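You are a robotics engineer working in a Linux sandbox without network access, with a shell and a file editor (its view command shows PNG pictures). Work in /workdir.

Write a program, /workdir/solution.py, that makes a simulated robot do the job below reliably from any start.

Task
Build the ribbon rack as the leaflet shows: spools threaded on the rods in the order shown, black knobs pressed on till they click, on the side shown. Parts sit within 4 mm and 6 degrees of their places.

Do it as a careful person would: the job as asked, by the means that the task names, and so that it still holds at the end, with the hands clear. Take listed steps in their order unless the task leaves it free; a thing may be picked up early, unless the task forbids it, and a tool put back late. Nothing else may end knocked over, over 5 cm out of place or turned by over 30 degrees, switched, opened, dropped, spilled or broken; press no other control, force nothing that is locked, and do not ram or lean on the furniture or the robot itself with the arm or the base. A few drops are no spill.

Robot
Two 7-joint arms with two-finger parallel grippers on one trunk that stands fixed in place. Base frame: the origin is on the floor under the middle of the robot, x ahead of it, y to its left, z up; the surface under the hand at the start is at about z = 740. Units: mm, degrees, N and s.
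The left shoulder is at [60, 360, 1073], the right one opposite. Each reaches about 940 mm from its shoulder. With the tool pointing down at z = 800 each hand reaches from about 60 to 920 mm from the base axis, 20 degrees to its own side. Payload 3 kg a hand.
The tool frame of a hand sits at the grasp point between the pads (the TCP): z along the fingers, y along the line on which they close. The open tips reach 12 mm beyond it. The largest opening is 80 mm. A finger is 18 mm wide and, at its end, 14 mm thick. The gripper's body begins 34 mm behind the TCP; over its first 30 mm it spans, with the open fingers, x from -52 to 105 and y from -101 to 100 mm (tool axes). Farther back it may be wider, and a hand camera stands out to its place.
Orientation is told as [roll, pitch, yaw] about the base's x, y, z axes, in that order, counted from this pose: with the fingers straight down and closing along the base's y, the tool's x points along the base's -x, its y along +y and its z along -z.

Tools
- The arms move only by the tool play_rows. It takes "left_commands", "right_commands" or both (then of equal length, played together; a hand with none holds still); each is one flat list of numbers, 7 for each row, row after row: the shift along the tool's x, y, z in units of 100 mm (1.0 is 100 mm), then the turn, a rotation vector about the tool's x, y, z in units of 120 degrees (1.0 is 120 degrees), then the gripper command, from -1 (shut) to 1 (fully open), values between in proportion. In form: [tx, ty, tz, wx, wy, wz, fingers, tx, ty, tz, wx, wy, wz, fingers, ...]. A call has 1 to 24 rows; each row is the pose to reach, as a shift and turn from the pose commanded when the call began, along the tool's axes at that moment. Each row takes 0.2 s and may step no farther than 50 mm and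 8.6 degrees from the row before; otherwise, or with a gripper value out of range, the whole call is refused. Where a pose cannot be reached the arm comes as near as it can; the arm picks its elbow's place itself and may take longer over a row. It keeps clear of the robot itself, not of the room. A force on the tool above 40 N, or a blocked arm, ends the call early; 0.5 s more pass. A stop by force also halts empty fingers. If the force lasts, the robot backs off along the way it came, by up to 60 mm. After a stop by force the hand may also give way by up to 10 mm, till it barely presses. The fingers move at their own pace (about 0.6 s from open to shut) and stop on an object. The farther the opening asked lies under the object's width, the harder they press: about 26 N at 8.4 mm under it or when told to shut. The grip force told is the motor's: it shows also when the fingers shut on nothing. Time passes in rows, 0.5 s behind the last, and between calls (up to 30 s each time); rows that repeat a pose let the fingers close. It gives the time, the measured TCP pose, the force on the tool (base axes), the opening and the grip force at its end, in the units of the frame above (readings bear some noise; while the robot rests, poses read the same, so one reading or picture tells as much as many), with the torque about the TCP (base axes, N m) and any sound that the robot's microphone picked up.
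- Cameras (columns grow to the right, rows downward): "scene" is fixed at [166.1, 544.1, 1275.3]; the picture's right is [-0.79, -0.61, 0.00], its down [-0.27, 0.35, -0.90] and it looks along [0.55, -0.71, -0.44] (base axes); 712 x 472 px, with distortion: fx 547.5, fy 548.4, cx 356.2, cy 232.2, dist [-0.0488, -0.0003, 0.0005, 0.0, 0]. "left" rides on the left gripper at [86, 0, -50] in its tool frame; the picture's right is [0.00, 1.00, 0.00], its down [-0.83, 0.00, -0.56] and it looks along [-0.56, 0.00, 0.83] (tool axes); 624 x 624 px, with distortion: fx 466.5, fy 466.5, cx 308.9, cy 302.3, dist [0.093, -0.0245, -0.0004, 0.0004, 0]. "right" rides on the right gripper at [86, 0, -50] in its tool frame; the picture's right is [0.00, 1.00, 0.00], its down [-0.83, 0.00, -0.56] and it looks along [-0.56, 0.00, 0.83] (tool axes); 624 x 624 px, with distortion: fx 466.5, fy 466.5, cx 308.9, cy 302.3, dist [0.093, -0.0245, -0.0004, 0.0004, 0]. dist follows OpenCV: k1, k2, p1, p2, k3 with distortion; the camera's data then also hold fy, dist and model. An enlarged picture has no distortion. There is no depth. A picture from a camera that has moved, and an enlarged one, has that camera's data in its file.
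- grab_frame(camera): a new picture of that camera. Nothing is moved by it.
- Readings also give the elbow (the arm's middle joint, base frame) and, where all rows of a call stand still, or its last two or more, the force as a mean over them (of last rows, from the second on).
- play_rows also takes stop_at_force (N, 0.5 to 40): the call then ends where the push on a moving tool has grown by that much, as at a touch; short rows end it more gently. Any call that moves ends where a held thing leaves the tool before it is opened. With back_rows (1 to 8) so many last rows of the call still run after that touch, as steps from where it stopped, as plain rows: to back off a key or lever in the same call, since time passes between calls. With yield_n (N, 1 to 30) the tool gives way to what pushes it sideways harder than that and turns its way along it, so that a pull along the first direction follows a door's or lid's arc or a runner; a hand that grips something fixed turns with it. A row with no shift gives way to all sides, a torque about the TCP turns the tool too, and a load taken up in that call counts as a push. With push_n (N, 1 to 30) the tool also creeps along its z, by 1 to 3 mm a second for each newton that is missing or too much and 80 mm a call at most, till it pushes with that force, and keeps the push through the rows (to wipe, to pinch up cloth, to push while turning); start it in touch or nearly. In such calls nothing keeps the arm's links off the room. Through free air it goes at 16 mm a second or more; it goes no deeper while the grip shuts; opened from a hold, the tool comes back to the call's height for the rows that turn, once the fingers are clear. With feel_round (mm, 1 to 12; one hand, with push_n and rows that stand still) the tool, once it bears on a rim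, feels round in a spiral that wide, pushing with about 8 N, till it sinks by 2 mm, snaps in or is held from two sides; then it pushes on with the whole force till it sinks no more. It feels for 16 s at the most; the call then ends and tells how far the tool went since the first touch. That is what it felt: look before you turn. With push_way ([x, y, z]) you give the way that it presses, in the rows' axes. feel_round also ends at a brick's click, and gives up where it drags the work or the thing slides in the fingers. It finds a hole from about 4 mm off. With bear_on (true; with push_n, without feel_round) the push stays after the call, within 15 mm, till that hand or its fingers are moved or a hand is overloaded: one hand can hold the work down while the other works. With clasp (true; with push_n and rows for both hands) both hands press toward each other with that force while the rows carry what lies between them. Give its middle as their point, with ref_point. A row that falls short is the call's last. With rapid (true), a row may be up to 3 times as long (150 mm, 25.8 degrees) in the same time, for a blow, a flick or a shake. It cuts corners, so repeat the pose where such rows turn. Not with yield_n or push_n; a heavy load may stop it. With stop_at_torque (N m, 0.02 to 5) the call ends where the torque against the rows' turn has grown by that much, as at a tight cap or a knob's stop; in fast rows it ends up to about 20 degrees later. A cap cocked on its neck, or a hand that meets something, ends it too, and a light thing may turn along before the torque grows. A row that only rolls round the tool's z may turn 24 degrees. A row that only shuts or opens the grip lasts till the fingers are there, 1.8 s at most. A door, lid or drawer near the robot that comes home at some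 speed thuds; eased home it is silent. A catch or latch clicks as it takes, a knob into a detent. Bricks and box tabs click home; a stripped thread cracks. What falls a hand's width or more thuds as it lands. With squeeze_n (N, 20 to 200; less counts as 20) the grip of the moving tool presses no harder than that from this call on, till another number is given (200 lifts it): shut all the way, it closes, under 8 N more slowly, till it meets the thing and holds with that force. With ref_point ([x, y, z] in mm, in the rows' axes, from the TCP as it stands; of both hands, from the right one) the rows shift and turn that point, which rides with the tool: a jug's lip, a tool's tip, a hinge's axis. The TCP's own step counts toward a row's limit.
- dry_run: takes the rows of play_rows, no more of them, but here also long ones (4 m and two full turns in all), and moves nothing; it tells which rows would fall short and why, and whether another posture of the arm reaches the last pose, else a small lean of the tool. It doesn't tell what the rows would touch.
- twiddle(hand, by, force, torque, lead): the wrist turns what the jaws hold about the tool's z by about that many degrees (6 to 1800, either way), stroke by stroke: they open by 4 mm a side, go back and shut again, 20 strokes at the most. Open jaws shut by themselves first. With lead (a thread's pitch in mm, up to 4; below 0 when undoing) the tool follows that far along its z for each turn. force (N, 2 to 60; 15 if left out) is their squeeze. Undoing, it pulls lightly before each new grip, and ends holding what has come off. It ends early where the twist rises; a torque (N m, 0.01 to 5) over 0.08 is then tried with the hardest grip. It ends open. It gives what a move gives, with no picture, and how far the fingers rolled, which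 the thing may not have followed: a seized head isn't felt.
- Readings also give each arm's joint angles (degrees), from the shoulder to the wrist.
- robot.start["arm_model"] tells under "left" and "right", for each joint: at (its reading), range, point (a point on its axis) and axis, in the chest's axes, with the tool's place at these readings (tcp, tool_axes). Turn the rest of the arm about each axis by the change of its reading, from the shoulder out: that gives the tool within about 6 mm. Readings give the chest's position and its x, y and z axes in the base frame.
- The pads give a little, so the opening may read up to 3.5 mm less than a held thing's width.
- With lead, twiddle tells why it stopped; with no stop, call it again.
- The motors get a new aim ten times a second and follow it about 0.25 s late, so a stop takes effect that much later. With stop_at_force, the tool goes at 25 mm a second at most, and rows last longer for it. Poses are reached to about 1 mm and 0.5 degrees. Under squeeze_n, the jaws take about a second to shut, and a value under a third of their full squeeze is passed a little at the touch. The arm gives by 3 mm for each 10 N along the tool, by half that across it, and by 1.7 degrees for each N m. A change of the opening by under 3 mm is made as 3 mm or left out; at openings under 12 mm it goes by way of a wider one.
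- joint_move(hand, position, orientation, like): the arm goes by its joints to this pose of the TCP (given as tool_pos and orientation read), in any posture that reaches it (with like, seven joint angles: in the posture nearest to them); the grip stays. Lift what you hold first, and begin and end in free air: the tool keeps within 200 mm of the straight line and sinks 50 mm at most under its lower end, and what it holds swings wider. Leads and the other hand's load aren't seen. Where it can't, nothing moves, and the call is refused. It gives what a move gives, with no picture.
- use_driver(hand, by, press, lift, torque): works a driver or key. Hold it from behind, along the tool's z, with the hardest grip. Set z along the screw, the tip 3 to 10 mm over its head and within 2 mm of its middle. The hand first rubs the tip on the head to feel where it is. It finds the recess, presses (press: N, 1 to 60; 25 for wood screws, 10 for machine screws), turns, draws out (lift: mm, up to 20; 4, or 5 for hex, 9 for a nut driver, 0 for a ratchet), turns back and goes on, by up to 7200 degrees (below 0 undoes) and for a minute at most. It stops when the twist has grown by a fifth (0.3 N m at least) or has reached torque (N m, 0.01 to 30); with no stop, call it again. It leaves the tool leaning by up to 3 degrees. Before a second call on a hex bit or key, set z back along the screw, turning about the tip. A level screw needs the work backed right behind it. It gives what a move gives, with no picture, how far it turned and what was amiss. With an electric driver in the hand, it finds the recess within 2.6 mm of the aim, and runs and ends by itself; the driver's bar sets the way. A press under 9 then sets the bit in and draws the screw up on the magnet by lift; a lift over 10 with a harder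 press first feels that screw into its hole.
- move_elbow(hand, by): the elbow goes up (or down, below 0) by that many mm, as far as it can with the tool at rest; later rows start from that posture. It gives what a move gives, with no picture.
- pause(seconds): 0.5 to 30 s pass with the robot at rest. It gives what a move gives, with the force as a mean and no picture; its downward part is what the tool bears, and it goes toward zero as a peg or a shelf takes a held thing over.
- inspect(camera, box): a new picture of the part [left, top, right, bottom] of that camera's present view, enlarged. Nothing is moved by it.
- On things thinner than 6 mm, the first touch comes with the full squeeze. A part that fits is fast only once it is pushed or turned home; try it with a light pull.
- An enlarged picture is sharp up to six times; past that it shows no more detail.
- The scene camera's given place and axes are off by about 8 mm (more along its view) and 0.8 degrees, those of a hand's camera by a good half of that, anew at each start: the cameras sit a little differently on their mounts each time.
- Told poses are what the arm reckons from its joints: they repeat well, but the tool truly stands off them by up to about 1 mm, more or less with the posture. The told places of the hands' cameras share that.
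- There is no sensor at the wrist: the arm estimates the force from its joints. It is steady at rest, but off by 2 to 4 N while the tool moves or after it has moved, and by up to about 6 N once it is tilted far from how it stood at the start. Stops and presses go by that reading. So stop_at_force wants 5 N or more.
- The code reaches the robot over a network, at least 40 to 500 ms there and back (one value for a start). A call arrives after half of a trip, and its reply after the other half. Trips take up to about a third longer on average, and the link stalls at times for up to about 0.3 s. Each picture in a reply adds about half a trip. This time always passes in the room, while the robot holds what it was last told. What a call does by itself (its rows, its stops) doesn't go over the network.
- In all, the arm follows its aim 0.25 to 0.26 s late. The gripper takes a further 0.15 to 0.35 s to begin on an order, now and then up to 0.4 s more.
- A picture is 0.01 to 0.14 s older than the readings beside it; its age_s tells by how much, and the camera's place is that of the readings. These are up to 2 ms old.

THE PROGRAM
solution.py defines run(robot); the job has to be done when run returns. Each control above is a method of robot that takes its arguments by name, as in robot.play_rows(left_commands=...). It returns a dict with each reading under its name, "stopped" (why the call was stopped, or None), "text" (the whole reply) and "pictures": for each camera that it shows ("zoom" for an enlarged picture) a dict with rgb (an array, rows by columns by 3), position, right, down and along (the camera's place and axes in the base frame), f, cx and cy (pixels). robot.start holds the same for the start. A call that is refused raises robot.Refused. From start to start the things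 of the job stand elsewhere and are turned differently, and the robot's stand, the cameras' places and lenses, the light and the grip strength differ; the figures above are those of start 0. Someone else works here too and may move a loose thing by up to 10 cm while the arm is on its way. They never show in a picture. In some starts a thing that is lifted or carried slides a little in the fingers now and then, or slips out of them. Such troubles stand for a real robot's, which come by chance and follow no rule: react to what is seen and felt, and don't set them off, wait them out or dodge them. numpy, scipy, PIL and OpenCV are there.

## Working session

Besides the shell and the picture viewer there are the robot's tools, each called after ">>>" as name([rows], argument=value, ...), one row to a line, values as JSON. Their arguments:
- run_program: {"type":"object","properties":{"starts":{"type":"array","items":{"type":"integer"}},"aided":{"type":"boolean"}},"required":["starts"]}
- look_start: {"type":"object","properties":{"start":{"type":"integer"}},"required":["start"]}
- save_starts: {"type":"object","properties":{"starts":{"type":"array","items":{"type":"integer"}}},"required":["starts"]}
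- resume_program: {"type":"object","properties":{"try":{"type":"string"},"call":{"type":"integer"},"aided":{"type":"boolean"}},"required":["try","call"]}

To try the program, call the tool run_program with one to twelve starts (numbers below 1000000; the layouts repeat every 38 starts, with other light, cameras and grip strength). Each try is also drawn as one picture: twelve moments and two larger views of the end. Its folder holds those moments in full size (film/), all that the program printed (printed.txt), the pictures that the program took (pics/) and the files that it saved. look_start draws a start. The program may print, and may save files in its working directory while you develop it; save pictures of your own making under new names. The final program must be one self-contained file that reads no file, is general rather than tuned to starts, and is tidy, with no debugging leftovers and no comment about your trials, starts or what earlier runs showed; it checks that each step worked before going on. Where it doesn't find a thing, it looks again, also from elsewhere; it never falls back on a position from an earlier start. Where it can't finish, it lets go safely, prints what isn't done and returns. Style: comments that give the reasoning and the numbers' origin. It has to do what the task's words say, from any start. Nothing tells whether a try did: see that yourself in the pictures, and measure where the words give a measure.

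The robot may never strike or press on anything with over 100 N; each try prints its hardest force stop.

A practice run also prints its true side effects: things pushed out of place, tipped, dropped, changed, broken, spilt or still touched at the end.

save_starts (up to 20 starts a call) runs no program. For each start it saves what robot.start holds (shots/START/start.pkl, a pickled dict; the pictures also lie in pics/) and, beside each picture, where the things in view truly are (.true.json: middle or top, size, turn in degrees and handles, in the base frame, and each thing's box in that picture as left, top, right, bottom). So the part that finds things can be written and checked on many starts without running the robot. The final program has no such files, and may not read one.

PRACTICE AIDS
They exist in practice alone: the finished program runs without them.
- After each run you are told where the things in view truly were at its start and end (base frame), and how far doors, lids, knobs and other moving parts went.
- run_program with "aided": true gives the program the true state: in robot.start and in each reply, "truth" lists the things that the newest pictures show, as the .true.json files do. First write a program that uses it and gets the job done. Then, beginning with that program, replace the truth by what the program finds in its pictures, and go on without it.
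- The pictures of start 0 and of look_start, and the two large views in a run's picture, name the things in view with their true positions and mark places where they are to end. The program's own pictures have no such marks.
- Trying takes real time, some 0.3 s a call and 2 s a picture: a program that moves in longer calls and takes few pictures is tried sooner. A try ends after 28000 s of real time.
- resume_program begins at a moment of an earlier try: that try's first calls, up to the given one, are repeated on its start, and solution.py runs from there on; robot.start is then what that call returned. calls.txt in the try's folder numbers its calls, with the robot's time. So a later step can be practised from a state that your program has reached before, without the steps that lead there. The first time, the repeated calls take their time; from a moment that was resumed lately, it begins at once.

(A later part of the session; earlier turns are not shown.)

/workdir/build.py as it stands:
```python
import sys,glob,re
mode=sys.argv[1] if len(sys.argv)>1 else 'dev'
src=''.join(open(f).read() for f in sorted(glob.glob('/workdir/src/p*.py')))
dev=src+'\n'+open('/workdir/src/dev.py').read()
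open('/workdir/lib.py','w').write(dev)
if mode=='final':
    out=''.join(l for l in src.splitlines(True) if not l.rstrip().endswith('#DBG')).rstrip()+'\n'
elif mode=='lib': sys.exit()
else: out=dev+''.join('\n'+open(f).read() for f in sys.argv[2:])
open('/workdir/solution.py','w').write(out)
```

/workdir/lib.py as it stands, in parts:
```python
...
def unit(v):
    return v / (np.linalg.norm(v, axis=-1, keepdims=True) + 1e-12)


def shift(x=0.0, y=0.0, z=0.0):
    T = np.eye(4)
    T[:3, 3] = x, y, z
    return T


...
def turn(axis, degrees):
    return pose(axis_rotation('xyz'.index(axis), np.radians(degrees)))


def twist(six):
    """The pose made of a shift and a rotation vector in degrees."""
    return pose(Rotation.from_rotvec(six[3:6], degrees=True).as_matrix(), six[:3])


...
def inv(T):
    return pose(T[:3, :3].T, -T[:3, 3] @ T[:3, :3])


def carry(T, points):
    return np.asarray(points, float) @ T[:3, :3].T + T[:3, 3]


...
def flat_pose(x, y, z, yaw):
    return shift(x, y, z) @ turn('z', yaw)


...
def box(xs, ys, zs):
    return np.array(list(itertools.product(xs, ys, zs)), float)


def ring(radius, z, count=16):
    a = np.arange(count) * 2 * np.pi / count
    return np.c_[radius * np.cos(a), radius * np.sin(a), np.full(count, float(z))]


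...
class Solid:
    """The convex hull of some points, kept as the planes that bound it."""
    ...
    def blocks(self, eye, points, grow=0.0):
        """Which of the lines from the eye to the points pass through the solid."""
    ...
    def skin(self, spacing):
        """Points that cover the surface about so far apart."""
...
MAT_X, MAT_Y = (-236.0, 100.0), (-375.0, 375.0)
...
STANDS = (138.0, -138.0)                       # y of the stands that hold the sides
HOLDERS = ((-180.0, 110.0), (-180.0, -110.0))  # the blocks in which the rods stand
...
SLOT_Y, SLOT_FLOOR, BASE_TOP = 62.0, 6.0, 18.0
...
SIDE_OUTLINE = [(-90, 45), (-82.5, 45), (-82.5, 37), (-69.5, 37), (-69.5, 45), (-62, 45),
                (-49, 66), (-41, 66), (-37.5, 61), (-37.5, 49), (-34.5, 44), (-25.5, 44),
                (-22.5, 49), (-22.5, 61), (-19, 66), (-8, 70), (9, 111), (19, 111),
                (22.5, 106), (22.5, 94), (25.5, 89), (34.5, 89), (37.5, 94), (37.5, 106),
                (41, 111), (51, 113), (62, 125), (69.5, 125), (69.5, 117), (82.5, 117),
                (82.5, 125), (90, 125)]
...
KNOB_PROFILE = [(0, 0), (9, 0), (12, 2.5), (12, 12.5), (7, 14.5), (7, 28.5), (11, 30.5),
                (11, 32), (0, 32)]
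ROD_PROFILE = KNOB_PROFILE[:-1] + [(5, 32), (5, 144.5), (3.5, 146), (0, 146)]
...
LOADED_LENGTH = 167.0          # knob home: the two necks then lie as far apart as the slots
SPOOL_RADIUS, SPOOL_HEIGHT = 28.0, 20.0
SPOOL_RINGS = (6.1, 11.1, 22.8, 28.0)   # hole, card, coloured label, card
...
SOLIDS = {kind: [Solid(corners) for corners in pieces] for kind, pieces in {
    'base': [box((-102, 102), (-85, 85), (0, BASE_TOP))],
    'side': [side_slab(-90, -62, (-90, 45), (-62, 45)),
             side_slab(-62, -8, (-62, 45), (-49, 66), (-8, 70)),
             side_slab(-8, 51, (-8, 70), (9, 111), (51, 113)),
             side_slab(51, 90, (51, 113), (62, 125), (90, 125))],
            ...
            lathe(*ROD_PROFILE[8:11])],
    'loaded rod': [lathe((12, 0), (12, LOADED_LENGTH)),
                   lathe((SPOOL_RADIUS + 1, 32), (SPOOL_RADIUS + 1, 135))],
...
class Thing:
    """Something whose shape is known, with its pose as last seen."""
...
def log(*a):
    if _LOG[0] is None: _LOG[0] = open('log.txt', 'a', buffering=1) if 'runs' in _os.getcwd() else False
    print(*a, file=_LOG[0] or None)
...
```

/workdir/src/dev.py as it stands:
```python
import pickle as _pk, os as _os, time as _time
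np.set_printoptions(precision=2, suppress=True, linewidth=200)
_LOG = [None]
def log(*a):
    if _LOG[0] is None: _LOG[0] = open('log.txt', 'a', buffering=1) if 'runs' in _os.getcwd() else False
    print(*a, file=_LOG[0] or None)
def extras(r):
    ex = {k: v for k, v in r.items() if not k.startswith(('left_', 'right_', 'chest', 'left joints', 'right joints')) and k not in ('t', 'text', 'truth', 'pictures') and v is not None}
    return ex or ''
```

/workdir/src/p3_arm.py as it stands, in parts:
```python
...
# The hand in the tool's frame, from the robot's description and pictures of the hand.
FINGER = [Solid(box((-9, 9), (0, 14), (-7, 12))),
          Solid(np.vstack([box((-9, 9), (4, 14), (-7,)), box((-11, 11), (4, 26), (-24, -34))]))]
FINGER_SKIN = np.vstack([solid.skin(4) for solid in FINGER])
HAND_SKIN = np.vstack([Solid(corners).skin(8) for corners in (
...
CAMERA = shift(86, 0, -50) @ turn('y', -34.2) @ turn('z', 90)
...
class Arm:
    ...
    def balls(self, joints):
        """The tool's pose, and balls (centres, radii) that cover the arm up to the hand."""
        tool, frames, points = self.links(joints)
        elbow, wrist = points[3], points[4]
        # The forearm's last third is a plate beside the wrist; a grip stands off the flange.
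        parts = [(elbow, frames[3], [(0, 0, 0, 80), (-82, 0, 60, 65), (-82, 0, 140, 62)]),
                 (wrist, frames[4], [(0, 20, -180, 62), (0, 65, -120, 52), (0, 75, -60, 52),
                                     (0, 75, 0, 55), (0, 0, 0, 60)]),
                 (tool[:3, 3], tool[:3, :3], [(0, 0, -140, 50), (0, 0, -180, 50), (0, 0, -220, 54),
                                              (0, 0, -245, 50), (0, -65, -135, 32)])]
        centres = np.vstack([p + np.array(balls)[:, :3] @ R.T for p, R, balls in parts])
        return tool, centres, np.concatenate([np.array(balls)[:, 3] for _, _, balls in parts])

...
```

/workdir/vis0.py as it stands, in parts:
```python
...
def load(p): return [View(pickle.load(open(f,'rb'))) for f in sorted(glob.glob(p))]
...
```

View /workdir/v/b.png

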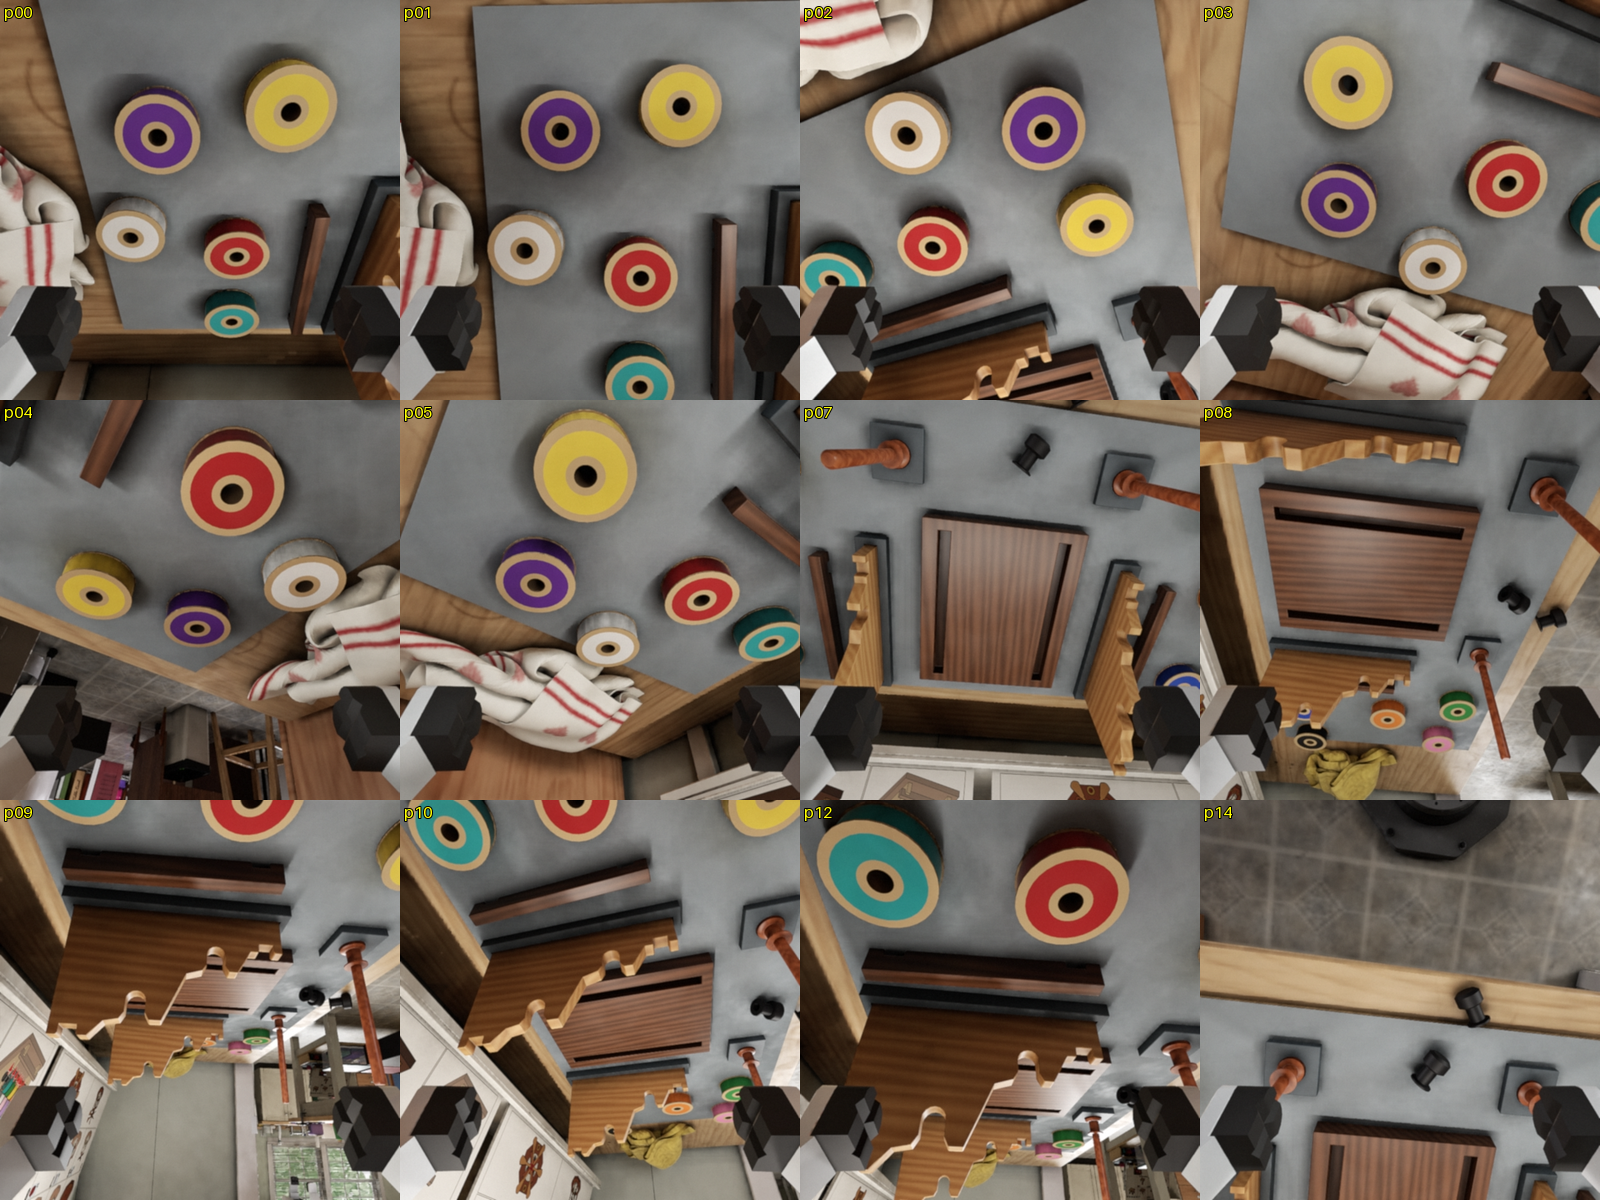

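View /workdir/v/a.png

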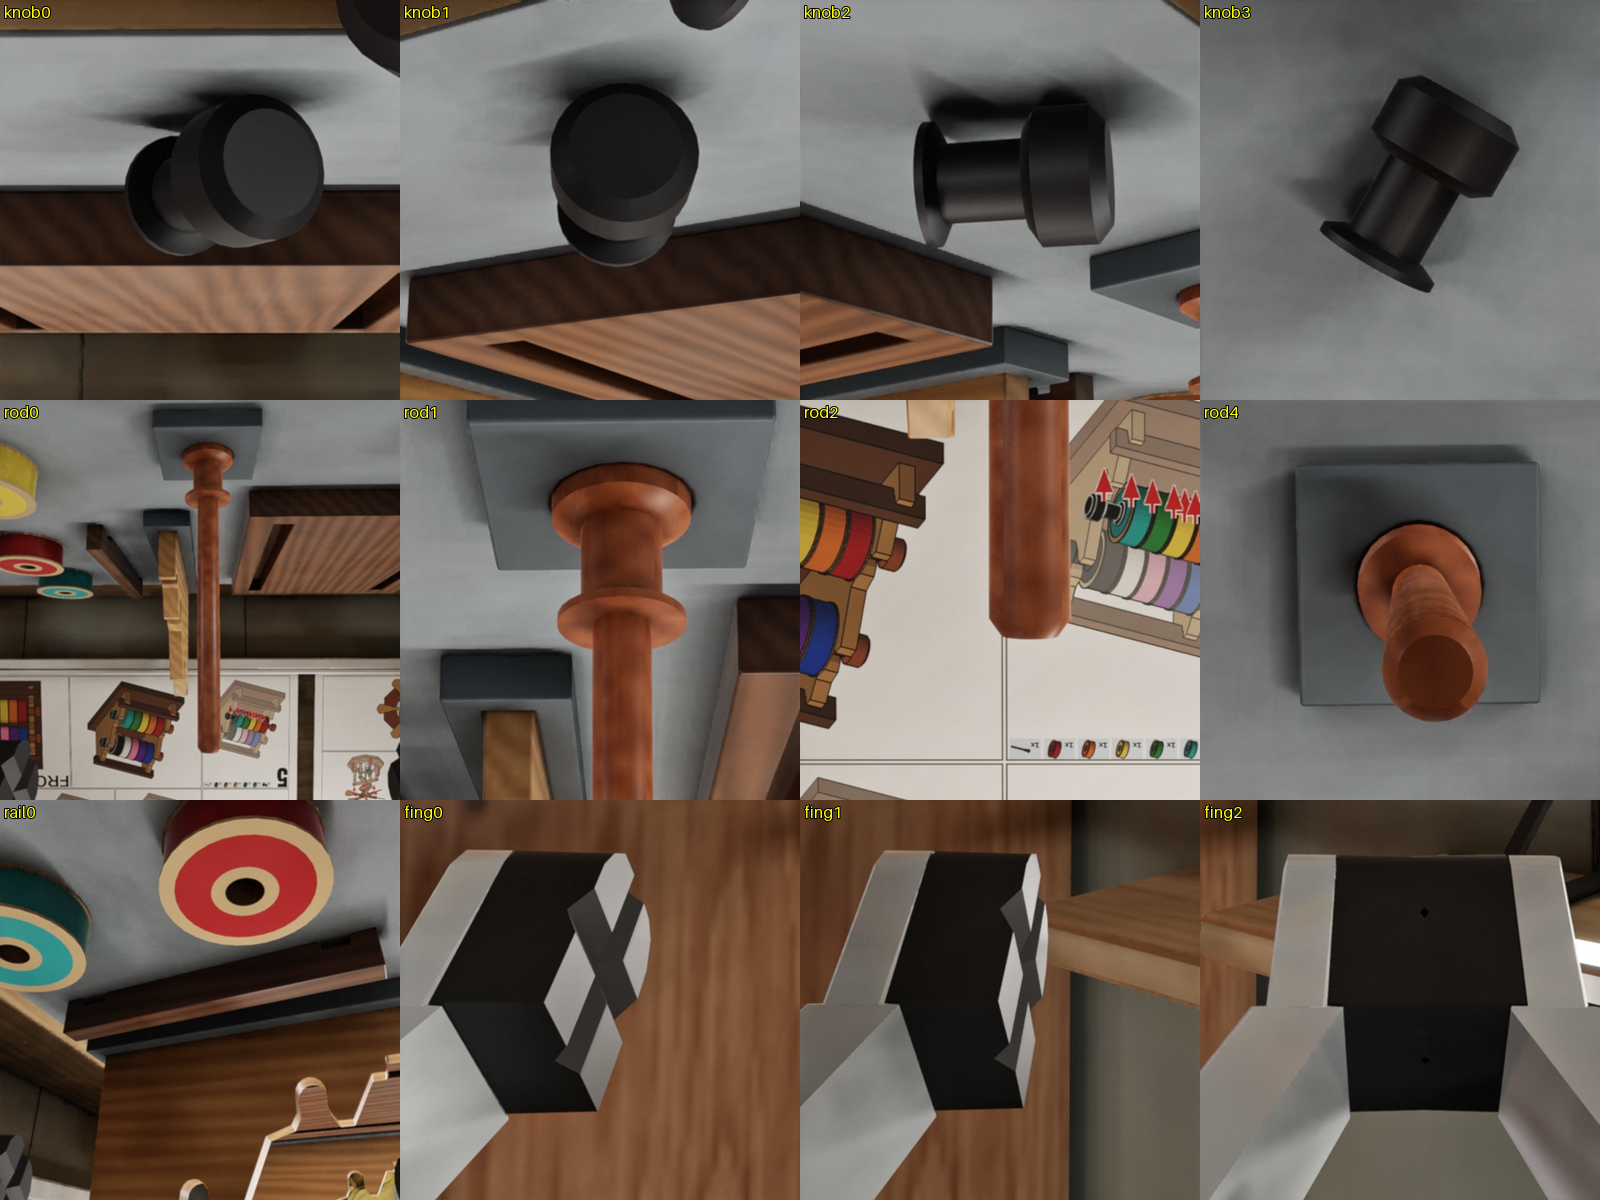

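```bash
cd /workdir && python3 - <<'E'
import re
s=open('src/p3_arm.py').read()
s=s.replace("[(0, 20, -180, 62), (0, 65, -120, 52), (0, 75, -60, 52),\n                                     (0, 75, 0, 55), (0, 0, 0, 60)]","[(0, -20, -180, 62), (0, -65, -120, 52), (0, -75, -60, 52),\n                                     (0, -75, 0, 55), (0, 0, 0, 60)]")
open('src/p3_arm.py','w').write(s)
E
cat > src/p4_vision.py <<'E'
# --------------------------------------------------------------------------
# Seeing: a known shape is found by laying its edges on those of a picture
# --------------------------------------------------------------------------

def loop(corners):
    return list(zip(corners, corners[1:] + corners[:1]))


def rectangle(xs, ys, z):
    return loop([(xs[0], ys[0], z), (xs[1], ys[0], z), (xs[1], ys[1], z), (xs[0], ys[1], z)])


def board(outline):
    """The edges of a board 12 thick that is sawn to this outline."""
    faces = [loop([(x, y, z) for x, z in outline]) for y in (-6, 6)]
    return faces[0] + faces[1] + [((x, -6, z), (x, 6, z)) for x, z in outline]


def circles(rings):
    """Short chords stand for circles; they are set out so that their middles lie on them."""
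    lines = []
    for radius, z in rings:
        count = int(12 + 1.5 * radius)
        lines += loop(list(ring(radius / np.cos(np.pi / count), z, count)))
    return lines


def sampled(lines, spacing):
    """Points along the lines, and the lines' directions there."""
    points, directions = [], []
    for a, b in np.array(lines, float):
        count = max(int(np.linalg.norm(b - a) / spacing), 1)
        points.append(a + np.outer((np.arange(count) + 0.5) / count, b - a))
        directions.append(np.tile(unit(b - a), (count, 1)))
    return np.vstack(points), np.vstack(directions)


PROFILES = {'knob': KNOB_PROFILE[1:-1], 'rod': ROD_PROFILE[1:-1],
            'spool': [(SPOOL_RADIUS, -10), (SPOOL_RADIUS, 10)],
            'loaded rod': (KNOB_PROFILE[1:-1] + [(SPOOL_RADIUS, z) for z in range(33, 134, 20)]
                           + [(r, LOADED_LENGTH - z) for r, z in KNOB_PROFILE[-2:0:-1]])}
EDGES = {
    'mat': sampled(rectangle(MAT_X, MAT_Y, 0)
                   + sum((rectangle((x - 23.7, x + 23.7), (y - 23.7, y + 23.7), 9)
                          for x, y in HOLDERS), []) * 2
                   + sum((rectangle((-102, 102), (y - 17.5, y + 17.5), 12) for y in STANDS), []), 8),
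    'base': sampled(sum((rectangle((-102, 102), (-85, 85), z) for z in (0, BASE_TOP)), [])
                    + sum((rectangle((-90.5, 90.5), (y - 6.5, y + 6.5), BASE_TOP)
                           for y in (-SLOT_Y, SLOT_Y)), []), 4),
    'side': sampled(board([(90, 13), (-90, 13)] + SIDE_OUTLINE), 3),
    'rail': sampled(board([(-80, 0), (80, 0), (80, 20), (-80, 20)]), 3),
    'spool': sampled(circles((r, z) for r in SPOOL_RINGS for z in (-10, 10)), 9),
    'knob': sampled(circles(PROFILES['knob']), 9),
    'rod': sampled(circles(PROFILES['rod']), 9),
    'loaded rod': sampled(circles(PROFILES['loaded rod']), 9),
}


def flanks(profile, eye):
    """The straight parts of a turned thing's outline, as seen from the eye (in its frame)."""
    lines = []
    for (r0, z0), (r1, z1) in zip(profile, profile[1:]):
        if abs(z1 - z0) > 4:
            grazing = (r0 + (r1 - r0) * (eye[2] - z0) / (z1 - z0)) / (np.hypot(*eye[:2]) + 1e-9)
            for sign in (1, -1):
                a = np.arctan2(eye[1], eye[0]) + sign * np.arccos(np.clip(grazing, -1, 1))
                lines.append([(r * np.cos(a), r * np.sin(a), z) for r, z in ((r0, z0), (r1, z1))])
    return sampled(lines, 2)


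class View:
    """A picture from a hand's camera."""

    def __init__(self, arm, picture):
        self.arm, self.tool = arm, arm.tool
        self.f, self.centre = picture['f'], np.array([picture['cx'], picture['cy']])
        self.image = cv2.GaussianBlur(np.float32(picture['rgb']), (0, 0), 0.8)
        self.size = np.array(self.image.shape[1::-1])
        self.fingers = [Thing('finger', self.tool @ turn('z', a) @ shift(y=arm.gap / 2))
                        for a in (0, 180)]

    @property
    def pose(self):
        return self.tool @ CAMERA @ twist(self.arm.mount)

    def project(self, points):
        local = carry(inv(self.pose), points)
        return local[..., :2] / np.maximum(local[..., 2:], 1e-3) * self.f + self.centre

    def colours(self, pixels, image=None):
        """The picture's colours at a table of pixel positions."""
        return cv2.remap(self.image if image is None else image, np.float32(pixels), None,
                         cv2.INTER_LINEAR, borderMode=cv2.BORDER_REPLICATE)

    def hidden(self, points, things, grow):
        """Which points lie behind one of the things."""
        eye, found = self.pose[:3, 3], np.zeros(len(points), bool)
        rays = unit(points - eye)
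        for thing in things:
            back = inv(thing.at)
            for solid in thing.solids:
                miss = np.linalg.norm(np.cross(rays, carry(thing.at, solid.middle) - eye), axis=1)
                near = np.flatnonzero((miss < solid.radius + 3 * abs(grow)) & ~found)
                if len(near):
                    found[near] = solid.blocks(carry(back, eye), carry(back, points[near]), grow)
        return found

    def shows(self, points, things=()):
        """Which points are in the picture and not behind the fingers or these things."""
        pixels = self.project(points)
        inside = ((pixels > 6) & (pixels < self.size - 7)).all(1)
        # Stop short of the points, so that what they rest on does not count as hiding them.
        short = points[inside] + 4 * unit(self.pose[:3, 3] - points[inside])
        inside[inside] = ~self.hidden(short, [*self.fingers, *things], 0.8)
        return inside


class Edges:
    """The edges of a thing that a view should show, and where the picture has them."""

    def __init__(self, view, thing, others):
        self.view, self.thing = view, thing
        eye = view.pose[:3, 3]
        points, directions = EDGES[thing.kind]
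        if thing.kind in PROFILES:
            more = flanks(PROFILES[thing.kind], carry(inv(thing.at), eye))
            points, directions = np.vstack([points, more[0]]), np.vstack([directions, more[1]])
        world, along = carry(thing.at, points), directions @ thing.at[:3, :3].T
        rays = unit(world - eye)
        across = np.cross(rays, along)
        keep = np.linalg.norm(across, axis=1) > 0.25           # not seen end-on
        keep &= ~view.hidden(world - rays, [thing], -0.15)
        if thing.kind == 'knob':       # black on black: only its outline can be seen
            beside = [view.hidden(world + 50 * rays + side * unit(across), [thing], 0)
                      for side in (1, -1)]
            keep &= ~(beside[0] & beside[1])
        self.share = keep.sum()
        keep &= view.shows(world, [other for other in others if other is not thing])
        self.share = keep.sum() / max(self.share, 1)           # how much of it is in view
        self.points = points[keep]
        step = unit(view.project(world + 0.1 * along) - view.project(world))[keep]
        self.normals = step[:, ::-1] * [1, -1]
        self.found = self.pixels
        self.weights = np.zeros(len(self.points))

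    @property
    def pixels(self):
        return self.view.project(carry(self.thing.at, self.points))

    @property
    def misses(self):
        """How far the picture's edges lie from the thing's, in pixels."""
        return ((self.found - self.pixels) * self.normals).sum(1)

    def rates(self, frame):
        """Pixels that each edge moves per mm or degree that the thing moves in this frame."""
        camera, world = self.view.pose, carry(self.thing.at, self.points)
        local = carry(inv(camera), world)
        slope = (self.normals * local[:, :2]).sum(1) / local[:, 2]
        pull = np.c_[self.normals, -slope] * self.view.f / local[:, 2:] @ camera[:3, :3].T
        return np.c_[pull @ frame[:3, :3],
                     np.radians(np.cross(world - frame[:3, 3], pull)) @ frame[:3, :3]]

    def contrast(self, reach):
        """Across each edge, pixel by pixel: the step in colour as a share of the brightness."""
        lines = self.pixels[:, None] + self.normals[:, None] * np.arange(-reach - 1, reach + 2)[:, None]
        along = self.normals[:, None, ::-1] * [1.5, -1.5]
        left, middle, right = (self.view.colours(lines + k * along) for k in (-1, 0, 1))
        mean = (left + middle + right) / 3
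        step = np.linalg.norm(mean[:, 2:] - mean[:, :-2], axis=2)
        step -= 0.5 * np.linalg.norm(left - right, axis=2)[:, 1:-1]     # an edge that runs another way
        return np.maximum(step, 0) / (mean.mean((1, 2))[:, None] + 40)

    def match(self, reach):
        """Pair each edge with the picture's nearest strong one."""
        steps = self.contrast(reach + 1)
        before, here, after = steps[:, :-2], steps[:, 1:-1], steps[:, 2:]
        offsets = np.arange(-reach, reach + 1)
        merit = np.sqrt(here) * np.exp(-(offsets / reach) ** 2) * (here >= before) * (here > after)
        best = np.arange(len(steps)), merit.argmax(1)
        fine = (after - before)[best] / (2 * np.maximum(2 * here - before - after, 1e-6)[best])
        self.found = self.pixels + self.normals * (offsets[best[1]] + np.clip(fine, -0.5, 0.5))[:, None]
        self.weights = (merit[best] > 0) * np.clip((here[best] - 0.03) / 0.07, 0, 1)

    @property
    def support(self):
        """The share of the edges that the picture bears out, to 0.6 mm or a pixel and a bit."""
        if len(self.points) < 12:
            return 0.0
        pixels_per_mm = self.view.f / np.linalg.norm(self.thing.middle - self.view.pose[:3, 3])
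        return np.mean(self.weights * (np.abs(self.misses) < max(1.2, 0.6 * pixels_per_mm)))


class Guess:
    """Where a thing is thought to be, give or take (x, y, z, and turns about them).

    The spread counts along the given frame's axes; by default along the robot's, about the
    thing's middle.
    """

    def __init__(self, thing, spread, frame=None):
        self.thing, self.spread = thing, np.array(spread, float)
        self.frame = shift(*thing.middle) if frame is None else frame
        self.relative = inv(self.frame) @ thing.at
        self.change = np.zeros(6)

    @property
    def moved_frame(self):
        return shift(*(self.frame[:3, :3] @ self.change[:3])) @ self.frame

    def move(self, by):
        self.change = self.change + by
        self.thing.at = self.frame @ twist(self.change) @ self.relative


MOUNT_SPREAD = np.array([5, 5, 5, 0.6, 0.6, 0.6])      # as the robot's description gives it


def adjust(guesses, matches, arm=None):
    """Least squares: move the things, and the arm's camera if given, onto the matched edges."""
    spread = np.concatenate([guess.spread for guess in guesses] + [MOUNT_SPREAD] * (arm is not None))
    columns = {guess.thing: 6 * i for i, guess in enumerate(guesses)}
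    for _ in range(4 if arm is None else 12):
        state = np.concatenate([g.change for g in guesses] + ([arm.mount] if arm else []))
        normal, right = np.diag(spread ** -2.0), -state / spread ** 2
        for edges in matches:
            at = columns[edges.thing]
            rates = np.zeros((len(edges.points), len(spread)))
            rates[:, at:at + 6] = edges.rates(guesses[at // 6].moved_frame)
            if arm:
                rates[:, -6:] = -edges.rates(edges.view.pose)
            misses = edges.misses
            # Stray edges count little; neighbouring points err alike, hence 1.5 pixels.
            scale = max(0.5, 1.5 * np.median(np.abs(misses)))
            weighted = rates.T * edges.weights / (1 + (misses / scale) ** 2) / 1.5 ** 2
            normal, right = normal + weighted @ rates, right + weighted @ misses
        step = np.linalg.solve(normal, right)
        for i, guess in enumerate(guesses):
            guess.move(step[6 * i:6 * i + 6])
        if arm:
            arm.mount = arm.mount + step[-6:]


def search(guess, edges):
    """Try random moves within the guess's spread, ever more finely around the best."""
    rates = edges.rates(guess.moved_frame)
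    blur = np.sqrt(((rates * guess.spread) ** 2).sum(1).mean())
    reach = int(min(3 * blur + 4, 150))
    steps = edges.contrast(reach)
    steps = np.float32(steps / (steps + 0.15))
    moves, width = np.zeros((1, 6)), guess.spread
    random = np.random.default_rng(0)
    while blur > 1:
        blur /= 2.5
        soft = cv2.GaussianBlur(steps, (0, 1), max(blur / 3, 0.5))
        moves = np.vstack([moves, moves[random.integers(len(moves), size=2500)]
                           + random.normal(size=(2500, 6)) * width])
        at = np.clip(np.rint(moves @ rates.T) + reach, 0, 2 * reach).astype(int)
        merit = soft[np.arange(len(soft)), at].mean(1) - 0.004 * ((moves / guess.spread) ** 2).sum(1)
        moves, width = moves[np.argsort(-merit)[:40]], width / 2.5
    guess.move(moves[0])


def fit(thing, view, others, spread, frame=None):
    """Move the thing to where the view shows it, and return its matched edges."""
    guess = Guess(thing, spread, frame)
    for reach in (None, 5, 3, 2):
        edges = Edges(view, thing, others)
        if len(edges.points) < 12:
            break
        if reach is None:
            search(guess, edges)
        else:
            edges.match(reach)
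            adjust([guess], [edges])
    return edges


class Plan:
    """A view redrawn from above at one level, over the part of the bench that it shows."""
    CELL = 1.5

    def __init__(self, view, level, known):
        self.origin = np.array([380.0, -640.0])
        cells = np.stack(np.meshgrid(np.arange(400), np.arange(820), indexing='ij'), -1)
        points = np.dstack([self.origin + self.CELL * cells, np.full(cells.shape[:2], level)])
        self.points = points
        coarse = points[::2, ::2]
        clear = view.shows(coarse.reshape(-1, 3), known).reshape(coarse.shape[:2])
        self.clear = clear.repeat(2, 0).repeat(2, 1)
        pixels_per_cell = self.CELL * view.f / abs(view.pose[2, 3] - level)
        self.image = view.colours(view.project(points),
                                  cv2.GaussianBlur(view.image, (0, 0), 0.3 * pixels_per_cell))

    def likely_places(self, kind, top, yaws, count):
        """Where the edges of a thing's upper face, at this height in its frame, fit best.

        An edge is written as a complex number with twice its direction, so that a plain
        correlation rewards edges that run the right way and punishes those across.
        """
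        shade = np.log(self.image + 25)
        slope = cv2.Sobel(shade, cv2.CV_32F, 0, 1) + 1j * cv2.Sobel(shade, cv2.CV_32F, 1, 0)
        field = -(slope ** 2).sum(2)
        field *= self.clear / (np.abs(field) + 0.25)
        field = cv2.GaussianBlur(np.float32(np.dstack([field.real, field.imag])), (0, 0), 0.8)
        points, directions = EDGES[kind]
        upper = np.abs(points[:, 2] - top) < (7 if kind == 'mat' else 0.1)
        half = int(np.hypot(*points[:, :2].T).max() / self.CELL) + 2
        merits = []
        for yaw in yaws:
            R = turn('z', yaw)
            at = np.rint(carry(R, points[upper])[:, :2] / self.CELL).astype(int) + half
            way = (carry(R, directions[upper])[:, :2] @ [1, 1j]) ** 2
            pattern = np.zeros((2 * half + 1, 2 * half + 1, 2), np.float32)
            np.add.at(pattern, tuple(at.T), np.c_[way.real, way.imag] / upper.sum())
            merits.append(sum(cv2.filter2D(field[..., k], -1, pattern[..., k],
                                           borderType=cv2.BORDER_CONSTANT) for k in (0, 1)))
        merit, turns = np.max(merits, 0), np.argmax(merits, 0)
        peaks = np.argwhere((merit == cv2.dilate(merit, np.ones((13, 13)))) & (merit > 0.05))
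        peaks = sorted(map(tuple, peaks), key=lambda peak: -merit[peak])[:count]
        return [flat_pose(*(self.points[peak] - [0, 0, top]), yaws[turns[peak]]) for peak in peaks]

    def dark_spots(self):
        """The middles of dark patches that are wide enough for a knob."""
        brightness = self.image.max(2)
        dark = np.uint8(self.clear & (brightness < 0.5 * np.median(brightness[self.clear])))
        width = cv2.GaussianBlur(cv2.distanceTransform(dark, cv2.DIST_L2, 3), (0, 0), 2) * self.CELL
        peaks = (width == cv2.dilate(width, np.ones((21, 21)))) & (width > 4) & (width < 20)
        return self.points[peaks]


E
python3 - <<'E'
s=open('/workdir/src/p3_arm.py').read()
s=s.replace("""FINGER = [Solid(box((-9, 9), (0, 14), (-7, 12))),
          Solid(np.vstack([box((-9, 9), (4, 14), (-7,)), box((-11, 11), (4, 26), (-24, -34))]))]
FINGER_SKIN = np.vstack([solid.skin(4) for solid in FINGER])""","""SOLIDS['finger'] = [
    Solid(box((-9, 9), (0, 14), (-7, 12))),
    Solid(np.vstack([box((-9, 9), (4, 14), (-7,)), box((-11, 11), (4, 26), (-24, -34))]))]
FINGER_SKIN = np.vstack([solid.skin(4) for solid in SOLIDS['finger']])""")
open('/workdir/src/p3_arm.py','w').write(s)
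E
python3 build.py lib && python3 -c "
import lib,pickle,numpy as np
print({k:len(v[0]) for k,v in lib.EDGES.items()}, len(lib.HAND_SKIN), len(lib.FINGER_SKIN))
st=pickle.load(open('shots/0/start.pkl','rb')); print(st.keys()); print(st['text'][-1500:])
"; sed -n 1,12p runs/007_start2/calls.txt
```

```text
{'mat': 466, 'base': 564, 'side': 542, 'rail': 252, 'spool': 298, 'knob': 185, 'rod': 240, 'loaded rod': 694} 1572 307
dict_keys(['stopped', 'text', 't', 'left_tool_pos', 'left_orientation', 'left_force', 'left_wrist_torque', 'left_finger_gap', 'left_grasp_force', 'left_joint angles', 'left_elbow', 'right_tool_pos', 'right_orientation', 'right_force', 'right_wrist_torque', 'right_finger_gap', 'right_grasp_force', 'right_joint angles', 'right_elbow', 'chest position', 'chest axes', 'pictures', 'arm_model'])
t: 0.0
left_tool_pos: [405.8, 62.1, 1058.0]
left_orientation: [0.0, 0.0, 0.0]
left_force: [0.0, 0.0, 0.0]
left_wrist_torque: [0.0, 0.0, 0.0]
left_finger_gap: 79.9
left_grasp_force: 0.0
left_joint angles: [31.7, -14.9, 8.6, 136.9, 2.6, 57.9, 38.7]
left_elbow: [51.0, 350.8, 1399.0]
right_tool_pos: [577.8, -394.2, 1097.3]
right_orientation: [0.0, 0.0, 0.0]
right_force: [0.0, 0.0, 0.0]
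right_wrist_torque: [0.0, 0.0, 0.0]
right_finger_gap: 79.9
right_grasp_force: 0.0
right_joint angles: [-4.8, -6.0, 1.0, 121.6, 0.1, 64.4, -3.8]
right_elbow: [109.0, -362.8, 1396.1]
chest position: [-0.1, -0.1, 1072.9]
chest axes: [[1.0, -0.0004, 0.0], [0.0004, 1.0, 0.0], [0.0, 0.0, 1.0]]
1 2.1 s play_rows
2 4.5 s play_rows
3 4.7 s inspect
4 6.7 s play_rows
5 7.0 s inspect
6 10.4 s play_rows
7 10.7 s inspect
8 15.8 s play_rows
9 16.1 s inspect
10 18.8 s play_rows
11 19.1 s inspect
12 23.1 s play_rows
```

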